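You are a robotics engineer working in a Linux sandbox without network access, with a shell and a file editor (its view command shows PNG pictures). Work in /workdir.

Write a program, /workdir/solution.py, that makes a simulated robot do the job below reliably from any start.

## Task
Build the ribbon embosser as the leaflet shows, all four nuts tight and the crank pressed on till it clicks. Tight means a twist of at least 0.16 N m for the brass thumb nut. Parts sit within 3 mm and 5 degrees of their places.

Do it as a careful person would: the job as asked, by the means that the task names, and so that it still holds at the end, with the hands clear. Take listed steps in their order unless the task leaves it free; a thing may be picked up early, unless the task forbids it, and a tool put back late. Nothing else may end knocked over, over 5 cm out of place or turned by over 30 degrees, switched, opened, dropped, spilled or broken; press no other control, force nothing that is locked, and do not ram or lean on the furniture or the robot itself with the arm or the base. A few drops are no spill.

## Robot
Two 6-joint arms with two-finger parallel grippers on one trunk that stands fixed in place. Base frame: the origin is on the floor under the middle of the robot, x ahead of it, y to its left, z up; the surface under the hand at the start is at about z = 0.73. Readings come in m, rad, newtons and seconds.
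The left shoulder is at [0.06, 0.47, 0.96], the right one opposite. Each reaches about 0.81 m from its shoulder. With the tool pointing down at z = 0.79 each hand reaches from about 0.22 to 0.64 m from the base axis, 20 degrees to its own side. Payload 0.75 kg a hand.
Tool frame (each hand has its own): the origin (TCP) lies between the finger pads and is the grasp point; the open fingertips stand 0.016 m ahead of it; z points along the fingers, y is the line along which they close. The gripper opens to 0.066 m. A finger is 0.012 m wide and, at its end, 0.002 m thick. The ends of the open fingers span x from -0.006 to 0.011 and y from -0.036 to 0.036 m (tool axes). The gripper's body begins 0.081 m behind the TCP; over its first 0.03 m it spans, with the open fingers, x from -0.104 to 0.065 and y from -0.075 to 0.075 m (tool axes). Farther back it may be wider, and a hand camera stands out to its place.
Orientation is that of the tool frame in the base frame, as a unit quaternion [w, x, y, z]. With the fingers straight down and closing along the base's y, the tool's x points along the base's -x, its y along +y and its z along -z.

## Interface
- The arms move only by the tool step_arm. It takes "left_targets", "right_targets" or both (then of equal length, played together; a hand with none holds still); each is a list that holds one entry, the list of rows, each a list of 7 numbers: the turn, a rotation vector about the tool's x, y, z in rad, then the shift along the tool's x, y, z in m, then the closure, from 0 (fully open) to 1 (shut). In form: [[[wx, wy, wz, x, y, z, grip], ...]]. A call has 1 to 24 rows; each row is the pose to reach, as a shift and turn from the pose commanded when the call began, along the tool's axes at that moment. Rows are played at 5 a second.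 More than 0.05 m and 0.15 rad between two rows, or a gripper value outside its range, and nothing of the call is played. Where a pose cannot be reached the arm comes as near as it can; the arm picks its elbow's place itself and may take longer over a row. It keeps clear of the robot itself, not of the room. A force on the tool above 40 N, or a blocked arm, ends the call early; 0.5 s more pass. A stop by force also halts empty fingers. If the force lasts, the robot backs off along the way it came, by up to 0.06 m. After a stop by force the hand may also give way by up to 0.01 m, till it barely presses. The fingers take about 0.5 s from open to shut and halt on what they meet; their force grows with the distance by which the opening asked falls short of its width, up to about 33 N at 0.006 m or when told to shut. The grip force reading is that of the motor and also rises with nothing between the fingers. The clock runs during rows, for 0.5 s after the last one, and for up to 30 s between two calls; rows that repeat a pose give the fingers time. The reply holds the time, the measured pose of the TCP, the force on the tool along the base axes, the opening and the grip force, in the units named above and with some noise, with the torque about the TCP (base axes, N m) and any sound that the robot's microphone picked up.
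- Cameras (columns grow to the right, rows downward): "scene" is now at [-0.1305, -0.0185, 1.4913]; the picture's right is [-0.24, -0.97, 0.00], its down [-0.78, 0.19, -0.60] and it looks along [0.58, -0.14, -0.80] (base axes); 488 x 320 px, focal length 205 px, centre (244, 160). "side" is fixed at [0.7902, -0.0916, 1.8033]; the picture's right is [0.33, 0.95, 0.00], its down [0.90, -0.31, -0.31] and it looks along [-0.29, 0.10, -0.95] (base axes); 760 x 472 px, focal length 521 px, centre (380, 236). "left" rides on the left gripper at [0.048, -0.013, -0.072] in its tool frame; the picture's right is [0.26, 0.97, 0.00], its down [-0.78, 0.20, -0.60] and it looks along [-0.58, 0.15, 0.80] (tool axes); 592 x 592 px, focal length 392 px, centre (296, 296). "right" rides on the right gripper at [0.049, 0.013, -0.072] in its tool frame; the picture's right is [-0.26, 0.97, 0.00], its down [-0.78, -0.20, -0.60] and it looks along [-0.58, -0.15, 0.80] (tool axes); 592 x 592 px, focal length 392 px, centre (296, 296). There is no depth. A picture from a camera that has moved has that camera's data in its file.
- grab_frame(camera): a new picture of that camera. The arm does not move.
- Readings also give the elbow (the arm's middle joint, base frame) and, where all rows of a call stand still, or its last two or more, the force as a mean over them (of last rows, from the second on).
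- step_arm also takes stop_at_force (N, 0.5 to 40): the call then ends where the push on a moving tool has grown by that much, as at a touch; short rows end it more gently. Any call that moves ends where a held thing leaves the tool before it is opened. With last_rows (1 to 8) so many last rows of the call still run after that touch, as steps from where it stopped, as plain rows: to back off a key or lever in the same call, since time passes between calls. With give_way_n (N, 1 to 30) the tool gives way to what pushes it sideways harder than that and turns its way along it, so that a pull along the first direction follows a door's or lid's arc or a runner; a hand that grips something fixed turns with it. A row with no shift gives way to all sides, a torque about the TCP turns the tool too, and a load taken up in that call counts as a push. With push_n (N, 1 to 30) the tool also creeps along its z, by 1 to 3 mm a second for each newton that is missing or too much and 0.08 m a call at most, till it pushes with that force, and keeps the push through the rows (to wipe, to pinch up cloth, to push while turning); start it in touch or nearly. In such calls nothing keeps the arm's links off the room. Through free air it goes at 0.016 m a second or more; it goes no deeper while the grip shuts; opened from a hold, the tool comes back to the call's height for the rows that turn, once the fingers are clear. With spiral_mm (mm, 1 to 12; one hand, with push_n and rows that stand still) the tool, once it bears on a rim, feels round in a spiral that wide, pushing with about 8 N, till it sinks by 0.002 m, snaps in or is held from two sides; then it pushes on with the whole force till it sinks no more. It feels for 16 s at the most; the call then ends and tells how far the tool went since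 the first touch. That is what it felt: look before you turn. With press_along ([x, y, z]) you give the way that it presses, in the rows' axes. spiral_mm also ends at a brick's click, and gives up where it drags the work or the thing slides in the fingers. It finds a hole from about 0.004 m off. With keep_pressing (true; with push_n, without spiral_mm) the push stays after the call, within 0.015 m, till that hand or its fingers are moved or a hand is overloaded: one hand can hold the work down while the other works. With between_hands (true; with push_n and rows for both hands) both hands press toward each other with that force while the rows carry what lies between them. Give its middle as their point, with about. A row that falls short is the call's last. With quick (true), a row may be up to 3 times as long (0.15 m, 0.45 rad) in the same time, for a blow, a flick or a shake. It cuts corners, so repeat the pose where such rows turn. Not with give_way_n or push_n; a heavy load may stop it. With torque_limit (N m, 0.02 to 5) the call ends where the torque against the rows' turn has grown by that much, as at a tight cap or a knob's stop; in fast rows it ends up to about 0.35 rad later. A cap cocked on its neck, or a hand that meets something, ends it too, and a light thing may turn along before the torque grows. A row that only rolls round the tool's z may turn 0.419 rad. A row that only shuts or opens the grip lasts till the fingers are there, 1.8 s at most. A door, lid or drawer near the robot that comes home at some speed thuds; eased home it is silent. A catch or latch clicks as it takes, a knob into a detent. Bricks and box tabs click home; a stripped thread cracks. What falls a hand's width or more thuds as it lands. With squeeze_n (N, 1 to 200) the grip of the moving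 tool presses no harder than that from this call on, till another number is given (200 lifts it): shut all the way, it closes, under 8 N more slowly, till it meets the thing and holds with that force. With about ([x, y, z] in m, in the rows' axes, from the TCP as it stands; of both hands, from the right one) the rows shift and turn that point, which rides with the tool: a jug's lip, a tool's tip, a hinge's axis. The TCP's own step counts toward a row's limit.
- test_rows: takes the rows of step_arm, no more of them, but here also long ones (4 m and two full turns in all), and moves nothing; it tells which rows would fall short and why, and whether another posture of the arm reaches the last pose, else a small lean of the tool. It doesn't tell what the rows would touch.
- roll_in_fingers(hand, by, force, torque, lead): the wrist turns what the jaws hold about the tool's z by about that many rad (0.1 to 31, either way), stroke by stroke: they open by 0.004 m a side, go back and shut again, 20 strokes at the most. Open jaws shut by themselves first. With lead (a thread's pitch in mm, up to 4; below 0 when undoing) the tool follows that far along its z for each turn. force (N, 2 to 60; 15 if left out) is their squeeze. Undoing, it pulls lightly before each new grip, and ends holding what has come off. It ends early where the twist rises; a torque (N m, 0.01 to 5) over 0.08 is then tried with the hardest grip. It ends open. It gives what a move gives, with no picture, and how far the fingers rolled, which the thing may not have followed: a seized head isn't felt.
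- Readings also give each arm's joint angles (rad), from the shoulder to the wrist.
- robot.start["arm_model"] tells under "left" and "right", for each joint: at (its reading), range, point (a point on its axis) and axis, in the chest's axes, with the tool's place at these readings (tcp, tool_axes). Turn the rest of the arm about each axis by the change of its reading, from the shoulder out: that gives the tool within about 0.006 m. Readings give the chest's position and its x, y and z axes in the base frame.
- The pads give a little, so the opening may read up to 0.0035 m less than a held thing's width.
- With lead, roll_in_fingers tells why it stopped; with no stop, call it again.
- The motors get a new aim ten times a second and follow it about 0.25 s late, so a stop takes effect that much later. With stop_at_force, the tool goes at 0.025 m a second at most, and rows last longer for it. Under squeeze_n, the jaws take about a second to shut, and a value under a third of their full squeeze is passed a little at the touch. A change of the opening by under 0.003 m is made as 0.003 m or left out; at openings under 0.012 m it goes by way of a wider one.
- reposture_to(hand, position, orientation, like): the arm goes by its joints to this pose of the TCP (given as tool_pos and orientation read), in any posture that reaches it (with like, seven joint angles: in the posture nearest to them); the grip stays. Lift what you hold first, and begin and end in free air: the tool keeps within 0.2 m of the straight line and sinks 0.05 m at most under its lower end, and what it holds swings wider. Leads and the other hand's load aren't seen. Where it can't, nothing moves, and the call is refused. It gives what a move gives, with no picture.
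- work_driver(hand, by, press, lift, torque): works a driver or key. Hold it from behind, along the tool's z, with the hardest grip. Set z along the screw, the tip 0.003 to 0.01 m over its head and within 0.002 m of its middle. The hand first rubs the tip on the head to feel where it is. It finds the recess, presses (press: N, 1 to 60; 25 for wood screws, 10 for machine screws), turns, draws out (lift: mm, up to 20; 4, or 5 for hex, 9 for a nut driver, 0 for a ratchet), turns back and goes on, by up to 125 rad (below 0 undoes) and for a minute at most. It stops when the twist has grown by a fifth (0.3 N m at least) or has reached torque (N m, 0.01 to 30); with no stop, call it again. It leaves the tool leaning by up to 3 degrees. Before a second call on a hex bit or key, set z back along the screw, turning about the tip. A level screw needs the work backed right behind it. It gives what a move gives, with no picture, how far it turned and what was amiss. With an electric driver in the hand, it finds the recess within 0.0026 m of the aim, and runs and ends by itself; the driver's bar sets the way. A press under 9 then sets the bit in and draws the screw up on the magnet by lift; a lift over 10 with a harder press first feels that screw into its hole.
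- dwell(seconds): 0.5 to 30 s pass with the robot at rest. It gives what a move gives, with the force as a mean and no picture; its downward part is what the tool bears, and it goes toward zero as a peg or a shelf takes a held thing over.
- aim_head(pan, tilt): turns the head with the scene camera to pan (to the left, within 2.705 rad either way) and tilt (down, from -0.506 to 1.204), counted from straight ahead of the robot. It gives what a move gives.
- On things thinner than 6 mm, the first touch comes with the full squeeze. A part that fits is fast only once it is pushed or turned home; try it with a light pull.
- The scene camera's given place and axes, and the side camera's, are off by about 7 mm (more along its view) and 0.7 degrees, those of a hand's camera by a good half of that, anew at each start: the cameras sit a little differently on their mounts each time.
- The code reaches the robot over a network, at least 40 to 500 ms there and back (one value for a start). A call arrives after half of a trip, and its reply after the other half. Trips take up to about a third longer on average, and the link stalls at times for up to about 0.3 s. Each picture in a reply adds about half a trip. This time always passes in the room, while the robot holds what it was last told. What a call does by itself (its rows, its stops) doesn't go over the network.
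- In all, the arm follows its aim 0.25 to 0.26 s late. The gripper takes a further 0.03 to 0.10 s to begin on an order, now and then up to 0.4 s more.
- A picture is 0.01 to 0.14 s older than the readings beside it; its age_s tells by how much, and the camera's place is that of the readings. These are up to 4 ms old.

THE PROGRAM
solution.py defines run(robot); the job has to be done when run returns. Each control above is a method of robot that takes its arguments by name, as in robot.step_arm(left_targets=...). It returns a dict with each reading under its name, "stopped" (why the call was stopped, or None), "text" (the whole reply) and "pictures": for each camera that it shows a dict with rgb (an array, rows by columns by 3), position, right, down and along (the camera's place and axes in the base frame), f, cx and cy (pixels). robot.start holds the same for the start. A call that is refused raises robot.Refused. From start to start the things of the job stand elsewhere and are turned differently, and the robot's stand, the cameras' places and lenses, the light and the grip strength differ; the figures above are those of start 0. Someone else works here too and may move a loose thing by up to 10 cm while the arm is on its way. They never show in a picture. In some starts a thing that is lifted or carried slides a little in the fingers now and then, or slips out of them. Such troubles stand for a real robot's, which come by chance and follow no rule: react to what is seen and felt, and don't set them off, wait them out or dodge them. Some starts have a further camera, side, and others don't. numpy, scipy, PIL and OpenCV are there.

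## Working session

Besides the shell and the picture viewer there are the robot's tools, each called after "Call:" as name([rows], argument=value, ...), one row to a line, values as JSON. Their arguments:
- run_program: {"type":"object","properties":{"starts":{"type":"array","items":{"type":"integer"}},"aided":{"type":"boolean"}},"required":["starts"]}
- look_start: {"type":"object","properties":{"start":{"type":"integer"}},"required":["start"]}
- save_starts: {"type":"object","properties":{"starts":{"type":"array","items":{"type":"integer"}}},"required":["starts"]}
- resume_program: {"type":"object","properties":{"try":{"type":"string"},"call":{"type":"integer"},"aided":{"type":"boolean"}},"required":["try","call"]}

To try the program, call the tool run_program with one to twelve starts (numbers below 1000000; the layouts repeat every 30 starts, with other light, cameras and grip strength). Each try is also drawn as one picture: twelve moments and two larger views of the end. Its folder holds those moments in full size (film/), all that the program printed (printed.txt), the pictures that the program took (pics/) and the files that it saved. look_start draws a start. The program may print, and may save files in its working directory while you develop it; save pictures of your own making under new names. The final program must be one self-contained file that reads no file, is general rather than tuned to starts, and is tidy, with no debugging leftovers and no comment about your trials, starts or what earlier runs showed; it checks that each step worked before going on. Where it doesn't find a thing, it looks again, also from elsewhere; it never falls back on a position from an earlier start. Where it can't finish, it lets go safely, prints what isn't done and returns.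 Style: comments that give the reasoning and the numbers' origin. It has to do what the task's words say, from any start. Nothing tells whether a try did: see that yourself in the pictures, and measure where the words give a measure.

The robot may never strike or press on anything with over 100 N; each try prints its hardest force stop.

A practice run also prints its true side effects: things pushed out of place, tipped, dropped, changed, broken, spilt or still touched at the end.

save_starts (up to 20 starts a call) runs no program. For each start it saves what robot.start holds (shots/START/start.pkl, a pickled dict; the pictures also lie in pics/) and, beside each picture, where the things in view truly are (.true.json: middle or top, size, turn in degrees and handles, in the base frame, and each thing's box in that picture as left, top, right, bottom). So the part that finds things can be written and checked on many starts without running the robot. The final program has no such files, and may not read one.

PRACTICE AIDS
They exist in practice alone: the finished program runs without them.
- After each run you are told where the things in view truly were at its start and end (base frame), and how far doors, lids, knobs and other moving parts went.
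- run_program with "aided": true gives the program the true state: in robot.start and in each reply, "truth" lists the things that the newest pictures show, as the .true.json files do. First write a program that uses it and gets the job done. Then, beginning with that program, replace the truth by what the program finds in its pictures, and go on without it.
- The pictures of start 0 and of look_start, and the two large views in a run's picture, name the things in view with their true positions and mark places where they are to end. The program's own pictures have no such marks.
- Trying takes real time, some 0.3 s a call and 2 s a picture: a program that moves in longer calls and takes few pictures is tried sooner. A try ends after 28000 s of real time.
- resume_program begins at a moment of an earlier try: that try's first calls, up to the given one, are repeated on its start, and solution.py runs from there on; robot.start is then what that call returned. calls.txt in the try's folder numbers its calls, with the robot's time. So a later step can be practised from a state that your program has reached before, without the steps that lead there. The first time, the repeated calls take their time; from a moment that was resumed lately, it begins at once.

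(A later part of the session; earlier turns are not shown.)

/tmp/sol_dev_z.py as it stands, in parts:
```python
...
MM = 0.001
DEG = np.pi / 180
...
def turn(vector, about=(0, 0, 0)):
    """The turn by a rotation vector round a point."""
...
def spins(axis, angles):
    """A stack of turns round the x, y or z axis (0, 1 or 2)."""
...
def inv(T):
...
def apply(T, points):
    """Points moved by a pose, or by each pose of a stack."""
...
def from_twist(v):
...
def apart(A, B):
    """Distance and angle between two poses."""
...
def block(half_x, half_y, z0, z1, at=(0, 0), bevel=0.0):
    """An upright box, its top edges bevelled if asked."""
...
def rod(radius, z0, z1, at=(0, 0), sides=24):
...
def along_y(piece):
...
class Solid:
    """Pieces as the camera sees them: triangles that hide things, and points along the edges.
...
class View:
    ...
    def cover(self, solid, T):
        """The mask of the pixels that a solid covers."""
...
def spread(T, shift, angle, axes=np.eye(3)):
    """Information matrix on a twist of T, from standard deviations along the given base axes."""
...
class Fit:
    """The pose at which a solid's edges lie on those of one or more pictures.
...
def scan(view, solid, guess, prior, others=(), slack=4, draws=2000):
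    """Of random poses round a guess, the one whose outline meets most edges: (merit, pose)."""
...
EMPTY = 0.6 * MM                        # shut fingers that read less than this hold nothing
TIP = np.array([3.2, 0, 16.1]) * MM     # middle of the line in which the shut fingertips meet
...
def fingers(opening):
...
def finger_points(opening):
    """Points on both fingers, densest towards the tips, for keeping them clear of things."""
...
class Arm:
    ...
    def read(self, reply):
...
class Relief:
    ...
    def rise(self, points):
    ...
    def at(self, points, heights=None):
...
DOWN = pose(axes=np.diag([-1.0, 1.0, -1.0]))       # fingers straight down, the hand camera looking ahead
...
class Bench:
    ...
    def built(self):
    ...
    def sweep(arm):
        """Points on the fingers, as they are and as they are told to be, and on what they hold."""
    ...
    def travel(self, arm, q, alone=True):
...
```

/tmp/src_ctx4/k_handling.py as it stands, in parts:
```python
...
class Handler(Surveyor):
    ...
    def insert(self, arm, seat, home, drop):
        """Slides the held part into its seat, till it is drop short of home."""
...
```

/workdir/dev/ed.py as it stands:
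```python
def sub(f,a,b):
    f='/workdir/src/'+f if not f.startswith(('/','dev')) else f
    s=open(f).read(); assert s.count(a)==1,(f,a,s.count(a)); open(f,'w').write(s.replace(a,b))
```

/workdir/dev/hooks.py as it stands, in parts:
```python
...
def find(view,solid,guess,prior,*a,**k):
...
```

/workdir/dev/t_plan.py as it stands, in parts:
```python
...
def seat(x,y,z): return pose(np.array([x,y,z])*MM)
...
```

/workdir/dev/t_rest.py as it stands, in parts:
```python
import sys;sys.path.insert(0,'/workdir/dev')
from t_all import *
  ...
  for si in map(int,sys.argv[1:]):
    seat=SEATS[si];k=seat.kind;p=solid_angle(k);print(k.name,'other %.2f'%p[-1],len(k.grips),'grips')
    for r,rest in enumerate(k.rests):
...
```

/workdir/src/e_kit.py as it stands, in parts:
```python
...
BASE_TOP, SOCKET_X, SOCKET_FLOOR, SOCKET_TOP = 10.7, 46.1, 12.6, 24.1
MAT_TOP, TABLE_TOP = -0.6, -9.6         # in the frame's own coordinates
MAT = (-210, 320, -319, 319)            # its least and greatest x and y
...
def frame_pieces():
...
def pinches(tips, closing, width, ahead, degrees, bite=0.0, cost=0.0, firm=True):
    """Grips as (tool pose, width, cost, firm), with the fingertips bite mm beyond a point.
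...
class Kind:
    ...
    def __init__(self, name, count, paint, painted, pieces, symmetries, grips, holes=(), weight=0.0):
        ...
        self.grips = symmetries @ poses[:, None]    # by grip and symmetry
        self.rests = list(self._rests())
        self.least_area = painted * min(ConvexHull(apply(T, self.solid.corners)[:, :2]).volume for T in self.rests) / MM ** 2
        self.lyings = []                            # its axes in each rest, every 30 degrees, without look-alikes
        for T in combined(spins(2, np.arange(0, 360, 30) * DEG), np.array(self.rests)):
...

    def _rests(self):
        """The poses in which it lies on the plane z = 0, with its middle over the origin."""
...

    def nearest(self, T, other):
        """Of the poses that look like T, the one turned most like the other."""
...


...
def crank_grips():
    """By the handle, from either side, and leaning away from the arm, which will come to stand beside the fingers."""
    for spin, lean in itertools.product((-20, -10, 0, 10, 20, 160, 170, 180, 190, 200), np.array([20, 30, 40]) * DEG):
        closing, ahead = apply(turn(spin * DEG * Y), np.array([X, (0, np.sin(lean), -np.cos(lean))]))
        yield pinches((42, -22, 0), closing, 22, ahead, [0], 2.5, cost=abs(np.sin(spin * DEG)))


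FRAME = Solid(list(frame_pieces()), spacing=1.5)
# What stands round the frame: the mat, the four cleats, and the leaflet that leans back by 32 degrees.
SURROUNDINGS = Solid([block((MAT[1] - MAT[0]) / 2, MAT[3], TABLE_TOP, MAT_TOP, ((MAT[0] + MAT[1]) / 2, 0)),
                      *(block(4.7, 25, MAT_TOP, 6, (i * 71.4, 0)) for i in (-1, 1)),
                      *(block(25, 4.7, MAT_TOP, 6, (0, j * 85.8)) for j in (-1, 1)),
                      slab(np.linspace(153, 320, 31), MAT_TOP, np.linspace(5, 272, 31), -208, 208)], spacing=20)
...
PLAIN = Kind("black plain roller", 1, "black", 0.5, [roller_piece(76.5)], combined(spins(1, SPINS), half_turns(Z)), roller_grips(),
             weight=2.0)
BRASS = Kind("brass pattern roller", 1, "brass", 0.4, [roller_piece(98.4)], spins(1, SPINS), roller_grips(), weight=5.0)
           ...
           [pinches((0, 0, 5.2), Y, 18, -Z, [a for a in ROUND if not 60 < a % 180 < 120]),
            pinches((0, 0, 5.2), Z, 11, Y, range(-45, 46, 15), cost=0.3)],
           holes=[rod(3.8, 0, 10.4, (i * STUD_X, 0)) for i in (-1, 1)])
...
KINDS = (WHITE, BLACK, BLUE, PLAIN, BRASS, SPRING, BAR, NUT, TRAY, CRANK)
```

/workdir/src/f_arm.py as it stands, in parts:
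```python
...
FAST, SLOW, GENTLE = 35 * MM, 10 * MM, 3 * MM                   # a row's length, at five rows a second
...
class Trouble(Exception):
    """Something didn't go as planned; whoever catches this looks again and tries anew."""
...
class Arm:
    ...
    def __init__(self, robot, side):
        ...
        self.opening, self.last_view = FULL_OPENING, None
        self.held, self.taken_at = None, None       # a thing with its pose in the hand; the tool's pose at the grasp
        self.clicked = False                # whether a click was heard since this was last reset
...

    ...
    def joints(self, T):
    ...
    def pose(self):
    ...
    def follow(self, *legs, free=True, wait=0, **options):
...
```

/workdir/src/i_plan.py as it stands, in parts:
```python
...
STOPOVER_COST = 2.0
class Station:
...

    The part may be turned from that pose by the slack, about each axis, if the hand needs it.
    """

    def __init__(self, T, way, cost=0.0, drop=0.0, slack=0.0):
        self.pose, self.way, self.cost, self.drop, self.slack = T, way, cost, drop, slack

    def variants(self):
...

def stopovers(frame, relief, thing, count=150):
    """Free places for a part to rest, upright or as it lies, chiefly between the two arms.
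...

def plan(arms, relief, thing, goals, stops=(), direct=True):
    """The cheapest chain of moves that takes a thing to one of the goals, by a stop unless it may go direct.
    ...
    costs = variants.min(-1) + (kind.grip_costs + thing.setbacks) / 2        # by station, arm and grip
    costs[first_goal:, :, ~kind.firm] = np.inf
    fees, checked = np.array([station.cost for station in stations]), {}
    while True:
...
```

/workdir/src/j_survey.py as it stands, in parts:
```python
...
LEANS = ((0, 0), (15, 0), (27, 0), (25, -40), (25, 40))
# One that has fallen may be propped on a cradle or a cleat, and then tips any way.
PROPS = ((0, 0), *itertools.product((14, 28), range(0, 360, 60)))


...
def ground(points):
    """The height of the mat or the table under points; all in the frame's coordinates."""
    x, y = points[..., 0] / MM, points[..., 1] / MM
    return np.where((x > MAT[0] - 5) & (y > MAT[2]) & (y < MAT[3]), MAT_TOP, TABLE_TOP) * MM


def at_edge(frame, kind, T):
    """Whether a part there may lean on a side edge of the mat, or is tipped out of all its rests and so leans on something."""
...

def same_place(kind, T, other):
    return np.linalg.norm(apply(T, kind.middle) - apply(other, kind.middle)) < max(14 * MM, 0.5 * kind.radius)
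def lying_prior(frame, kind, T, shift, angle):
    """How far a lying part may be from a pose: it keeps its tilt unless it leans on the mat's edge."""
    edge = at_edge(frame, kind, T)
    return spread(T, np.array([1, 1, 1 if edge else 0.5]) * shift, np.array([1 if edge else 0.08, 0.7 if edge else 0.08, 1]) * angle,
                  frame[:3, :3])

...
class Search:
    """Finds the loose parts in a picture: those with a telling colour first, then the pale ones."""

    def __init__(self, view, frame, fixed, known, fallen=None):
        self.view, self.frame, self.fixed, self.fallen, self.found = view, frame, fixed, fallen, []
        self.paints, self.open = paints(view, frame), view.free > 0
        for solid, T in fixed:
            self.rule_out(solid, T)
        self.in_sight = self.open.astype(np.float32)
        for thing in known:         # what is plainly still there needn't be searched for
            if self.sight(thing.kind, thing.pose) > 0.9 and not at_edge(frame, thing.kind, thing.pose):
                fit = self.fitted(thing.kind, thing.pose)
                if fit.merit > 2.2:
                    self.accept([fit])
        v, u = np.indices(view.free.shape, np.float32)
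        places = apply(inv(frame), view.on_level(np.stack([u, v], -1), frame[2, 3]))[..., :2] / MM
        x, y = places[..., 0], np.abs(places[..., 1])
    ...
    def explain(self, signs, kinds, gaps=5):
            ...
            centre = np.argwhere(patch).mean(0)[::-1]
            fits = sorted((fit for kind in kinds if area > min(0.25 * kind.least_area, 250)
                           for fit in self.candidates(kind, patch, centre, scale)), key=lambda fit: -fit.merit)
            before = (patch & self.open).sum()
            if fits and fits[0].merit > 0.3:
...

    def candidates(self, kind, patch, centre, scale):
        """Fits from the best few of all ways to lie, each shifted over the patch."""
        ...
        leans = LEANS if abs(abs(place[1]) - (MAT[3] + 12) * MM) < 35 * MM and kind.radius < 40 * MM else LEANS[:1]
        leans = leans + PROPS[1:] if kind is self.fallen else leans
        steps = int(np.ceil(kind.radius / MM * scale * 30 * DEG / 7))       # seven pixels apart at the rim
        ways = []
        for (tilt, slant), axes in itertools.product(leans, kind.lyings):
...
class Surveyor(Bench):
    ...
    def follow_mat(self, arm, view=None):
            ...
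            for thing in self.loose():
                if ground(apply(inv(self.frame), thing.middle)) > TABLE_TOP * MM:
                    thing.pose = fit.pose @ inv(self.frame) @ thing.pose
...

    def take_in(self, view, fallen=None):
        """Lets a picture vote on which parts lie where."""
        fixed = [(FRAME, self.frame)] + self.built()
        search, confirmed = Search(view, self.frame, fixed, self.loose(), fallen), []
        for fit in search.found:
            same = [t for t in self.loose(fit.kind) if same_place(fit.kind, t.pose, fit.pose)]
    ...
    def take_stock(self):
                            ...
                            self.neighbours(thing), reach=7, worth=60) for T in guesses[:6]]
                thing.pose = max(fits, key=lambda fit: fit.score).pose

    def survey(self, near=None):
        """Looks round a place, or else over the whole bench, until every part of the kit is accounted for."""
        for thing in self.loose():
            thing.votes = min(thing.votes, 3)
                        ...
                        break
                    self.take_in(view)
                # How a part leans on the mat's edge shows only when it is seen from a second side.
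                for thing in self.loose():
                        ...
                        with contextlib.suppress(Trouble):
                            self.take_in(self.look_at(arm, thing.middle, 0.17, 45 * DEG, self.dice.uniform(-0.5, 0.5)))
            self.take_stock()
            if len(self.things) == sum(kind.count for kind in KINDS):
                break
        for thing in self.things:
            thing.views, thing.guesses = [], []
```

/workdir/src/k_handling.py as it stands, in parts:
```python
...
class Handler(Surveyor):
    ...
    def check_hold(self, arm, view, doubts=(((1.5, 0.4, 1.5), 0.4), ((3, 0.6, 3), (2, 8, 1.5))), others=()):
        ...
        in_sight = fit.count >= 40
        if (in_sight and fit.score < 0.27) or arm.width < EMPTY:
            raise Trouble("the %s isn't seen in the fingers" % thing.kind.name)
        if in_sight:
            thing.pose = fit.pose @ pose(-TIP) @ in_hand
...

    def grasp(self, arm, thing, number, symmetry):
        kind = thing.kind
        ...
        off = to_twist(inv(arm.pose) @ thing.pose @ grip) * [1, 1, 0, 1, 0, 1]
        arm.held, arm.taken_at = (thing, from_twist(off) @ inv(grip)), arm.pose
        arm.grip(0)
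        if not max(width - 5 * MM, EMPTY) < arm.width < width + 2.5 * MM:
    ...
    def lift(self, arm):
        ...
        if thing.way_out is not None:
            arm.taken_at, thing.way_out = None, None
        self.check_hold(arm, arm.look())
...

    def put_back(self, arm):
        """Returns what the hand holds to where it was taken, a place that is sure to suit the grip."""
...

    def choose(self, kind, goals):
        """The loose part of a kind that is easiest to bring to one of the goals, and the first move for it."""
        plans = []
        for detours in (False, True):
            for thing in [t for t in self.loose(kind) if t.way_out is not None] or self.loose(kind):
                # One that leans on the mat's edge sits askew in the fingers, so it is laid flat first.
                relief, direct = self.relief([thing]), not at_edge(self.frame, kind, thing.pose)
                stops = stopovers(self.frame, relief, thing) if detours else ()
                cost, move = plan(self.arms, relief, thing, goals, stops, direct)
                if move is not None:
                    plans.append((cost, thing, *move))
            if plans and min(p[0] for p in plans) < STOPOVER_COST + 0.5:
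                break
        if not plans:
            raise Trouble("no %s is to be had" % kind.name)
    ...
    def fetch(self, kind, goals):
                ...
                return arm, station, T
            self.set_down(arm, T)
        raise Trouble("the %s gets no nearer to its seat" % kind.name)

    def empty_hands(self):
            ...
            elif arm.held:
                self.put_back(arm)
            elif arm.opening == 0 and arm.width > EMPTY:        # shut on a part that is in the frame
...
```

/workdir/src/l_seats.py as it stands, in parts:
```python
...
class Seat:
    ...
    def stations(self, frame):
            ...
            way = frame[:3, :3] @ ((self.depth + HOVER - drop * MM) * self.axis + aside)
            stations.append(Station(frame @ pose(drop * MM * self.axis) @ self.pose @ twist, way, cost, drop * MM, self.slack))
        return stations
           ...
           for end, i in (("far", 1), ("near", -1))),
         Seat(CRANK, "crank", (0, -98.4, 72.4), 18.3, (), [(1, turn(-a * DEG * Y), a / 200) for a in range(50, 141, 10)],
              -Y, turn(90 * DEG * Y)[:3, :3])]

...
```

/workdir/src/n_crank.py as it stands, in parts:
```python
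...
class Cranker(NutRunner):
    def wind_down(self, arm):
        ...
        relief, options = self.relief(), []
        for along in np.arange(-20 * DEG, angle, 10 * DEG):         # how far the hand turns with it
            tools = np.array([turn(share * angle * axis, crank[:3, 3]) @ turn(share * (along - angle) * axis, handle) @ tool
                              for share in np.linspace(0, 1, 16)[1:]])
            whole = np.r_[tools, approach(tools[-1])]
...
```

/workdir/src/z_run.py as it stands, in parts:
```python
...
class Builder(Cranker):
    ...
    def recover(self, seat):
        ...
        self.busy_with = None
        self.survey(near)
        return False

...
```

```bash
cd /workdir; export OMP_NUM_THREADS=1; cat > /tmp/p2.py <<'EOF'
import sys;sys.path.insert(0,'/workdir/dev')
from ed import sub
f='i_plan.py'
sub(f,'''    The part may be turned from that pose by the slack, about each axis, if the hand needs it.
    """
''','''    The part may be turned from that pose by the slack, about each axis, if the hand needs it.
    fall is how it moves by itself once it is let go.
    """
''')
sub(f,'''        self.pose, self.way, self.cost, self.drop, self.slack = T, way, cost, drop, slack
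''','''        self.pose, self.way, self.cost, self.drop, self.slack, self.fall = T, way, cost, drop, slack, np.eye(4)
''')
s=open('/workdir/src/'+f).read()
a=s.index('def stopovers(');b=s.index('def plan(')
s=s[:a]+'''def free_places(frame, relief, points, count):
    """Poses on the mat at which there is room for some points, chiefly between the two arms.

    They are on the mat's near half, for the far one has the cradles of the rollers and tables.
    """
    x, y, yaw = np.array(list(itertools.product(range(MAT[0] + 25, -55, 15), range(MAT[2] + 25, MAT[3] - 20, 20),
                                                np.arange(0, 360, 15) * DEG))).T
    poses = spins(2, yaw)
    poses[:, :3, 3] = np.c_[x, y, np.full(len(x), MAT_TOP)] * MM
    poses = frame @ poses
    poses = poses[np.argsort(np.abs(poses[:, 1, 3]) + poses[:, 0, 3] / 2 + 0.2 * np.random.default_rng(0).random(len(x)))[:4000]]
    points = apply(poses, points)
    level = apply(frame, MAT_TOP * MM * Z)[2] + relief.rise(points)
    free = (np.abs(relief.at(points) - level) < 2 * MM) & (relief.at(points, relief.grown[2]) < level + 14 * MM)
    return poses[free.all(1)][:count]


def stopovers(frame, relief, thing, any_side=False):
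    """Places for a part to rest: upright or as it lies, or else on any side on which it is steady."""
    kind = thing.kind
    sides = {0, kind.lying(thing.pose)[0], *(kind.steady if any_side else ())}
    return [lift_off(kind, place @ kind.rests[side], 1.0 * (side > 0)) for side in sides
            for place in free_places(frame, relief, apply(kind.rests[side], kind.points), 50 if side else 150)]


def topplings(frame, relief, thing):
    """Places to let go of a part on an edge, so that it falls onto another side, to which no grip would turn it."""
    kind, stations = thing.kind, []
    for side in set(kind.steady) - {kind.lying(thing.pose)[0]}:
        rest = kind.rests[side]
        tips = [turn((angle - 12 * DEG) * axis, pivot) for angle, axis, pivot in kind.brinks(rest)]
        tips = [tip for tip in tips if apply(tip @ rest, kind.solid.corners)[:, 2].min() > -1 * MM]
        points = apply(np.array([np.eye(4), *tips]) @ rest, kind.points[::2]).reshape(-1, 3)
        for place, tip in zip(free_places(frame, relief, points, 120), itertools.cycle(tips)):
            stations.append(lift_off(kind, place @ tip @ rest, 3 * STOPOVER_COST + 2.0 * (side > 0)))
            stations[-1].fall = place @ inv(place @ tip)
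    return stations


'''+s[b:]
open('/workdir/src/'+f,'w').write(s)
f='e_kit.py'
sub(f,'''        self.rests = list(self._rests())
''','''        self.rests = list(self._rests())
        self.steady = [side for side, rest in enumerate(self.rests) if min(angle for angle, *_ in self.brinks(rest)) > 13 * DEG]
''')
sub(f,'''    def nearest(self, T, other):''','''    def brinks(self, rest):
        """For each edge that it rests on: the angle at which it would topple over that edge, the axis, and a point on it."""
        corners, height = apply(rest, self.solid.corners), apply(rest, self.middle)[2]
        for x, y, offset in ConvexHull(corners[corners[:, 2] < 0.3 * MM, :2]).equations:
            yield np.arctan2(-offset, height), np.array([-y, x, 0]), -offset * np.array([x, y, 0])

    def lying(self, T):
        """The number of the rest that is most like a pose, and by what angle the pose is tipped out of it."""
        cosines = [(self.symmetries[:, :3, :3] @ rest[2, :3] @ T[2, :3]).max() for rest in self.rests]
        return int(np.argmax(cosines)), np.arccos(min(max(cosines), 1))

    def nearest(self, T, other):''')
sub(f,'''            pinches((0, 0, 5.2), Z, 11, Y, range(-45, 46, 15), cost=0.3)],''','''            pinches((0, 0, 5.2), Z, 11, Y, range(-45, 46, 15), cost=0.3), pinches((0, -3, 5.2), Z, 11, Y, (-15, 0, 15), cost=0.5)],''')
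sub('l_seats.py','''[(1, turn(-a * DEG * Y), a / 200) for a in range(50, 141, 10)],
              -Y,''','''[(1, turn(-i * a * DEG * Y), a / 200) for a in range(50, 141, 10) for i in (1, -1)],
              -Y,''')
sub('n_crank.py','''        for along in np.arange(-20 * DEG, angle, 10 * DEG):         # how far the hand turns with it
            tools = np.array([turn(share * angle * axis, crank[:3, 3]) @ turn(share * (along - angle) * axis, handle) @ tool
''','''        for along in np.arange(-20 * DEG, abs(angle), 10 * DEG):        # how far the hand turns with it
            slip = along * np.sign(angle) - angle
            tools = np.array([turn(share * angle * axis, crank[:3, 3]) @ turn(share * slip * axis, handle) @ tool
''')
f='k_handling.py'
sub(f,'''        for detours in (False, True):
            for thing in [t for t in self.loose(kind) if t.way_out is not None] or self.loose(kind):
                # One that leans on the mat's edge sits askew in the fingers, so it is laid flat first.
                relief, direct = self.relief([thing]), not at_edge(self.frame, kind, thing.pose)
                stops = stopovers(self.frame, relief, thing) if detours else ()
                cost, move = plan(self.arms, relief, thing, goals, stops, direct)
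                if move is not None:
                    plans.append((cost, thing, *move))
            if plans and min(p[0] for p in plans) < STOPOVER_COST + 0.5:
                break
''','''        for effort in ("direct", "stops", "any way"):
            for thing in [t for t in self.loose(kind) if t.way_out is not None] or self.loose(kind):
                # One that leans on something sits askew in the fingers, so it is laid flat first.
                relief, direct = self.relief([thing]), not may_lean(self.frame, kind, thing.pose)
                stops = () if effort == "direct" else stopovers(self.frame, relief, thing, effort == "any way")
                ends = goals + topplings(self.frame, relief, thing) if effort == "any way" else goals
                cost, move = plan(self.arms, relief, thing, ends, stops, direct)
                if move is not None:
                    plans.append((cost, thing, *move))
            if plans and (effort != "direct" or min(p[0] for p in plans) < STOPOVER_COST + 0.5):
                break
''')
sub(f,'''            self.set_down(arm, T)
''','''            self.set_down(arm, T)
            thing.pose = station.fall @ T
''')
f='j_survey.py'
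s=open('/workdir/src/'+f).read()
a=s.index('def at_edge(');b=s.index('def same_place(')
s=s[:a]+'''def tipped(kind, T):
    """Whether a pose is none in which a part rests by itself; a round part's rests are 15 degrees apart."""
    return kind.lying(T)[1] > 9 * DEG


def may_lean(frame, kind, T):
    """Whether a part there leans on something, or may do so on a side edge of the mat."""
    return tipped(kind, T) or -4 * MM < abs(apply(inv(frame) @ T, kind.middle)[1]) - MAT[3] * MM < kind.radius + 4 * MM


'''+s[b:]
s=s.replace('at_edge(','may_lean(')
open('/workdir/src/'+f,'w').write(s)
sub(f,'''it keeps its tilt unless it leans on the mat's edge."""
    edge = may_lean(frame, kind, T)
    return spread(T, np.array([1, 1, 1 if edge else 0.5]) * shift, np.array([1 if edge else 0.08, 0.7 if edge else 0.08, 1]) * angle,
                  frame[:3, :3])''','''it keeps its tilt unless it leans on something."""
    shifts, angles = ([1, 1, 1], [1, 0.7, 1]) if may_lean(frame, kind, T) else ([1, 1, 0.5], [0.08, 0.08, 1])
    return spread(T, np.array(shifts) * shift, np.array(angles) * angle, frame[:3, :3])''')
EOF
python3 /tmp/p2.py; sed -i 's/t.pose=destination(a,b.relief(),\[st\],a.width)\[1\];a.held=None;s+=.>./t.pose=st.fall@destination(a,b.relief(),[st],a.width)[1];a.held=None;s+=(">" if st.fall[2,2]>.99 else "~")+"(%d)"%t.kind.lying(t.pose)[0]/' dev/t_rest.py
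sed -i 's/    seat=SEATS\[si\];k=seat.kind;p=solid_angle(k);print(k.name,/    seat=SEATS[si];k=seat.kind;p=solid_angle(k);print(k.name,k.steady,/; s/        out=\[\]$/        out=[]\n        if (si,r) not in ((1,3),(7,3),(7,5),(11,1),(17,3)) and si!=18: continue/' dev/t_rest.py
(python3 dev/t_rest.py 1 7 17 > /tmp/d1.txt &  python3 dev/t_rest.py 11 18 > /tmp/d2.txt; wait); cat /tmp/d1.txt /tmp/d2.txt
```

```text
white lower bearing [0, 1, 2, 3] other 0.00 62 grips
  rest 3 up [-0.  0. -1.] h 7.8 p 0.28 R50>(2)R20 L50>(2)R39 R49>(2)R30 L30>(2)R39 L40>(2)R30 R40>(2)L39
blue upper bearing [0, 1, 2, 3, 4] other 0.00 62 grips
  rest 3 up [ 0.   -0.78 -0.63] h 12.5 p 0.17 R38~(0)R30 R48~(0)R30 R11>(1)L60>(0)R39 L18>(1)R59>(0)R39 L18>(1)R60>(0)R0 R18>(1)L59>(0)R0
  rest 5 up [-0.  0. -1.] h 17.5 p 0.00 R50>(2)R30 L50>(2)R49 R59>(2)L30 L50>(2)R39 L40>(2)R50 R40>(2)L39
feed table [0, 1, 2, 3] other 0.00 525 grips
  rest 3 up [-0.  0. -1.] h 19.5 p 0.24 R60>(2)L56 L60>(2)R61 R59>(2)L61 L45~(1)L4 L44~(1)L12 R45~(1)L12
bridge bar [0, 1] other 0.07 23 grips
  rest 1 up [0. 1. 0.] h 8.8 p 0.30 R0~(0)R30 L0~(0)R29 R14~(0)R49 L0~(0)R39 L0~(0)R9 R0~(0)R9
crank [0, 7] other 0.01 60 grips
  rest 0 up [-0.  0.  1.] h 11.0 p 0.38 R19 L19>(0)R20 R20 R20 FAIL R19
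  rest 1 up [-0.36 -0.81  0.47] h 19.7 p 0.00 R18 L44>(0)R20 R28 FAIL L36>(0)R19 R36
  rest 2 up [0.59 0.77 0.24] h 18.9 p 0.02 FAIL FAIL FAIL FAIL FAIL FAIL
  rest 3 up [-0.4  -0.9   0.16] h 19.5 p 0.04 R59 L53>(0)R20 R44 R59 L53>(0)R19 R45
  rest 4 up [-0.4  -0.91 -0.05] h 19.5 p 0.06 R50 L53>(0)R20 R56 R51 L60>(0)R19 R49
  rest 5 up [ 0.6   0.79 -0.08] h 19.1 p 0.07 FAIL FAIL FAIL FAIL FAIL FAIL
  rest 6 up [-0.38 -0.87 -0.3 ] h 19.7 p 0.02 R37 L37>(6)R38 R38 R46 L63>(0)R19 R28
  rest 7 up [-0.  0. -1.] h 11.0 p 0.41 R19 L22>(7)R20 R28 R20 FAIL R22
```

```bash
cd /workdir; export OMP_NUM_THREADS=1; cat > /tmp/p3.py <<'EOF'
import sys;sys.path.insert(0,'/workdir/dev')
from ed import sub
def cut(f,a,b,new):
    f='/workdir/src/'+f;s=open(f).read();i=s.index(a);j=s.index(b,i);open(f,'w').write(s[:i]+new+s[j:])
# ---- kit
f='e_kit.py'
sub(f,'''    """By the handle, from either side, and leaning away from the arm, which will come to stand beside the fingers."""
    for spin, lean in itertools.product((-20, -10, 0, 10, 20, 160, 170, 180, 190, 200), np.array([20, 30, 40]) * DEG):
        closing, ahead = apply(turn(spin * DEG * Y), np.array([X, (0, np.sin(lean), -np.cos(lean))]))
        yield pinches((42, -22, 0), closing, 22, ahead, [0], 2.5, cost=abs(np.sin(spin * DEG)))
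''','''    """By the handle, from either side, and leaning away from the arm, which will come to stand beside the fingers.

    To be moved it may also be held less leaning, or by the hub.
    """
    for spin, lean in itertools.product((-20, -10, 0, 10, 20, 160, 170, 180, 190, 200), np.arange(-20, 41, 10) * DEG):
        closing, ahead = apply(turn(spin * DEG * Y), np.array([X, (0, np.sin(lean), -np.cos(lean))]))
        yield pinches((42, -22, 0), closing, 22, ahead, [0], 2.5, abs(np.sin(spin * DEG)), firm=lean > 15 * DEG)
    yield pinches((0, 10, 0), X, 22, -Y, range(-105, 106, 15), 2.5, 0.6, firm=False)
    yield pinches((0, 10, 0), Z, 22, -Y, range(-60, 61, 15), 2.5, 0.6, firm=False)
''')
sub(f,'''FRAME = Solid(list(frame_pieces()), spacing=1.5)
''','''FRAME = Solid(list(frame_pieces()), spacing=1.5)
UPRIGHTS = Solid(list(frame_pieces())[1:], spacing=20)              # the frame less its base plate,
PLATE = Solid([block(60, 76, 0, BASE_TOP)], spacing=20)             # and the plate less its rim
LONG_END = Solid([along_y(rod(4.95, -98.4, -79))])                  # of the brass roller's shaft: what the other end lacks
''')
# ---- plan
f='i_plan.py'
sub(f,'''    fall is how it moves by itself once it is let go.
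''','''    Only firm grips will do at a seat; fall is how the part moves by itself once it is let go.
''')
sub(f,'''slack=0.0):
        self.pose, self.way, self.cost, self.drop, self.slack, self.fall = T, way, cost, drop, slack, np.eye(4)
''','''slack=0.0, is_seat=False):
        self.pose, self.way, self.cost, self.drop, self.slack = T, way, cost, drop, slack
        self.is_seat, self.fall = is_seat, np.eye(4)
''')
sub(f,'''    costs[first_goal:, :, ~kind.firm] = np.inf
''','''    costs[np.ix_([station.is_seat for station in stations], range(len(arms)), ~kind.firm)] = np.inf
''')
sub('l_seats.py','''way, cost, drop * MM, self.slack))''','''way, cost, drop * MM, self.slack, True))''')
# ---- survey
f='j_survey.py'
sub(f,'''# One that has fallen may be propped on a cradle or a cleat, and then tips any way.
PROPS = ((0, 0), *itertools.product((14, 28), range(0, 360, 60)))
''','''# One that has fallen may be propped on a cradle or on the frame, and then tips any way.
PROPS = tuple(itertools.product((14, 28), range(0, 360, 60)))
''')
sub(f,'''    """The height of the mat or the table under points; all in the frame's coordinates."""
    x, y = points[..., 0] / MM, points[..., 1] / MM
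    return np.where((x > MAT[0] - 5) & (y > MAT[2]) & (y < MAT[3]), MAT_TOP, TABLE_TOP) * MM
''','''    """The height of the frame's base plate, the mat or the table under points; all in the frame's coordinates."""
    x, y = points[..., 0] / MM, np.abs(points[..., 1]) / MM
    return np.select([(np.abs(x) < 65) & (y < 81), (x > MAT[0] - 5) & (y < MAT[3])], [BASE_TOP, MAT_TOP], TABLE_TOP) * MM


def long_end_first(views, T, others):
    """How much the pictures speak for the brass roller's long end being where a pose has it, rather than opposite.

    That end scores from 0.3 up where it is and under 0.2 where it isn't, but it is too thin to
    count in a fit of the whole roller.
    """
    evidence = 0.0
    for view in views:
        seen = find(view, PLAIN.solid, T, spread(T, 1.5 * MM, 1 * DEG), others).pose
        for sign, U in ((1, seen), (-1, seen @ turn(np.pi * Z))):
            fit = Fit([view], LONG_END, U, spread(U, 0.5 * MM, 0.3 * DEG), [(PLAIN.solid, U), *others], reach=3, pitch=2)
            evidence += sign * (fit.score - 0.25) * fit.count
    return evidence
''')
sub(f,'''    """Finds the loose parts in a picture: those with a telling colour first, then the pale ones."""

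    def __init__(self, view, frame, fixed, known, fallen=None):
        self.view, self.frame, self.fixed, self.fallen, self.found = view, frame, fixed, fallen, []
        self.paints, self.open = paints(view, frame), view.free > 0
        for solid, T in fixed:
            self.rule_out(solid, T)
''','''    """Finds the loose parts in a picture: those with a telling colour first, then the pale ones.

    The kinds that may have fallen are also looked for leaning, and on the frame's base plate.
    """

    def __init__(self, view, frame, built, known, fallen):
        self.view, self.frame, self.fixed, self.fallen, self.found = view, frame, [(FRAME, frame)] + built, fallen, []
        self.paints, self.open = paints(view, frame), view.free > 0
        self.rule_out(FRAME, frame)
        self.paints["teal"] &= self.open
        if fallen:
            self.open |= (view.cover(PLATE, frame) > 0) & (view.free > 0)
        for solid, T in [(UPRIGHTS, frame)] + built:
            self.rule_out(solid, T)
''')
sub(f,'''        leans = leans + PROPS[1:] if kind is self.fallen else leans
        steps = int(np.ceil(kind.radius / MM * scale * 30 * DEG / 7))       # seven pixels apart at the rim
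''','''        leans = PROPS if propped else leans
        steps = int(np.ceil(kind.radius / MM * scale * 30 * DEG / 7))       # seven pixels apart at the rim
''')
sub(f,'''    def candidates(self, kind, patch, centre, scale):''','''    def candidates(self, kind, patch, centre, scale, propped):''')
sub(f,'''            fits = sorted((fit for kind in kinds if area > min(0.25 * kind.least_area, 250)
                           for fit in self.candidates(kind, patch, centre, scale)), key=lambda fit: -fit.merit)
''','''            possible = [kind for kind in kinds if area > min(0.25 * kind.least_area, 250)]
            fits = [fit for kind in possible for fit in self.candidates(kind, patch, centre, scale, False)]
            if not any(fit.score > 0.6 and fit.merit > 2.2 for fit in fits):
                for fit in (fit for kind in possible if kind in self.fallen for fit in self.candidates(kind, patch, centre, scale, True)):
                    fit.merit *= 0.8        # with its tilt free, a fit looks better than it is
                    fits.append(fit)
            fits.sort(key=lambda fit: -fit.merit)
''')
sub(f,'''    def take_in(self, view, fallen=None):
        """Lets a picture vote on which parts lie where."""
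        fixed = [(FRAME, self.frame)] + self.built()
        search, confirmed = Search(view, self.frame, fixed, self.loose(), fallen), []
''','''    def take_in(self, view, fallen):
        """Lets a picture vote on which parts lie where."""
        search, confirmed = Search(view, self.frame, self.built(), self.loose(), fallen), []
''')
sub(f,'''                thing.pose = max(fits, key=lambda fit: fit.score).pose

    def survey(self, near=None):
        """Looks round a place, or else over the whole bench, until every part of the kit is accounted for."""
''','''                thing.pose = max(fits, key=lambda fit: fit.score * (0.93 if tipped(kind, fit.pose) else 1)).pose
                if kind is BRASS and long_end_first(thing.views, thing.pose, self.neighbours(thing)) < 0:
                    thing.pose = thing.pose @ turn(np.pi * Z)

    def survey(self, near=None, fallen=()):
        """Looks round a place, or else over the whole bench, until every part of the kit is accounted for."""
''')
sub(f,'''                    self.take_in(view)
                # How a part leans on the mat's edge shows only when it is seen from a second side.''','''                    self.take_in(view, fallen)
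                # How a part leans shows only when it is seen from a second side.''')
sub(f,'''self.dice.uniform(-0.5, 0.5)))
            self.take_stock()
            if len(self.things) == sum(kind.count for kind in KINDS):
                break
''','''self.dice.uniform(-0.5, 0.5)), fallen)
            self.take_stock()
            fallen = [kind for kind in KINDS if sum(t.kind is kind for t in self.things) < kind.count]
            if not fallen:
                break
''')
sub(f,'''                if ground(apply(inv(self.frame), thing.middle)) > TABLE_TOP * MM:''','''                if ground(apply(inv(self.frame), thing.middle)) > (TABLE_TOP + 1) * MM:''')
sub('z_run.py','''        self.survey(near)
''','''        self.survey(near, [seat.kind])
''')
# ---- handling
f='k_handling.py'
sub(f,'''        if (in_sight and fit.score < 0.27) or arm.width < EMPTY:
            raise Trouble("the %s isn't seen in the fingers" % thing.kind.name)
''','''        if arm.width < EMPTY:
            raise Trouble("the %s has slipped out" % thing.kind.name)
        if in_sight and fit.score < 0.27:
            self.find_swung(arm, view, others)
            raise Trouble("the %s has turned in the fingers" % thing.kind.name)
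''')
sub(f,'''    def grasp(self, arm, thing, number, symmetry):''','''    def find_swung(self, arm, view, others):
        """Looks for the held part turned far round the closing line or one of its own axes, so that it can be put down."""
        thing, in_hand = arm.held
        others = [*self.neighbours(thing), *others]
        guesses = [arm.pose @ turn(angle * axis, TIP - 3 * MM * Z) @ in_hand
                   for axis in (Y, *in_hand[:3, :3].T) for angle in np.arange(-7, 8) * 14 * DEG]
        guesses.sort(key=lambda T: -scan(view, thing.kind.solid, T, spread(T, 2.5 * MM, 6 * DEG), others, slack=8)[0])
        fit = max((find(view, thing.kind.solid, T, spread(T, 3 * MM, 8 * DEG), others) for T in guesses[:12]),
                  key=lambda fit: (fit.score - 0.2) * np.sqrt(fit.count))
        if fit.score > 0.42 and fit.count >= 40:
            thing.pose, arm.held = fit.pose, (thing, inv(arm.pose) @ fit.pose)

    def grasp(self, arm, thing, number, symmetry):''')
sub(f,'''        arm.held, arm.taken_at = (thing, from_twist(off) @ inv(grip)), arm.pose
''','''        arm.held, arm.taken_from = (thing, from_twist(off) @ inv(grip)), arm.pose @ from_twist(off) @ inv(grip)
''')
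sub(f,'''            arm.taken_at, thing.way_out = None, None''','''            arm.taken_from, thing.way_out = None, None''')
sub('f_arm.py','''self.held, self.taken_at = None, None       # a thing with its pose in the hand; the tool's pose at the grasp''','''self.held, self.taken_from = None, None     # a thing with its pose in the hand; its pose at the grasp''')
cut(f,'    def put_back(','    def choose(','''    def resting_places(self, arm):
        """Where the held part might be left: where it was taken from, on a free spot, or on one just as it hangs."""
        thing, in_hand = arm.held
        relief = self.relief()
        if arm.taken_from is not None:
            yield [lift_off(thing.kind, arm.taken_from)]
        yield stopovers(self.frame, relief, thing, any_side=True)
        for tool in (arm.pose, DOWN):
            hanging = pose(axes=(tool @ in_hand)[:3, :3]) @ pose(-thing.kind.middle)
            fingertips = apply(hanging @ inv(in_hand), finger_points(arm.width + GAPS[2]))
            hanging[2, 3] -= min(apply(hanging, thing.kind.solid.corners)[:, 2].min(), fingertips[:, 2].min() - 3 * MM)
            yield [lift_off(thing.kind, place @ hanging) for place in free_places(self.frame, relief, apply(hanging, thing.kind.points), 150)]

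    def put_down(self, arm):
        """Gets rid of what the hand holds as gently as it can; if no place is within reach, right below."""
        thing, in_hand = arm.held
        if arm.taken_from is not None and apart(arm.pose @ in_hand, arm.taken_from)[0] < 25 * MM:      # hardly moved yet
            return self.lower(arm)
        for stations in self.resting_places(arm):
            station, T = destination(arm, self.relief(), stations, arm.width)
            if station is not None:
                try:
                    self.travel(arm, arm.joints(pose(station.way) @ T @ inv(in_hand)))
                except Stopped:
                    raise
                except Trouble:
                    continue
                break
        return self.lower(arm)

    def lower(self, arm):
        """Sinks the hand till the held part or a finger meets what is below, and lets go."""
        room = self.relief().room(arm.pose, self.sweep(arm), 0) + 1 * MM
        with contextlib.suppress(Trouble):
            arm.follow((arm.line(pose(-max(room, 0) * Z) @ arm.pose), GENTLE), free=False)
        self.let_go(arm)

''')
sub(f,'self.put_back(arm)','self.put_down(arm)')
EOF
python3 /tmp/p3.py; grep -n "taken_at" src/* dev/hooks.py
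```

```text
(no output)
```

```bash
cd /workdir; ls; wc -l src/*; cat dev/build.sh; nproc; free -g
```

```text
__pycache__
dev
pics
runs
shots
solution.py
src
start0
    96 src/a_base.py
   146 src/b_solid.py
   216 src/c_view.py
    63 src/d_hand.py
   205 src/e_kit.py
   222 src/f_arm.py
    78 src/g_room.py
   242 src/h_bench.py
   174 src/i_plan.py
   331 src/j_survey.py
   218 src/k_handling.py
   259 src/l_seats.py
   115 src/m_nuts.py
    91 src/n_crank.py
   118 src/z_run.py
  2574 total
#!/bin/sh
# dev/build.sh [tail] -> solution.py
cd /workdir; cat src/*.py "$@" > solution.py; python3 -m py_compile solution.py && echo built $(wc -l < solution.py) lines
2
               total        used        free      shared  buff/cache   available
Mem:               3           0           3           0           0           3
Swap:              0           0           0
```

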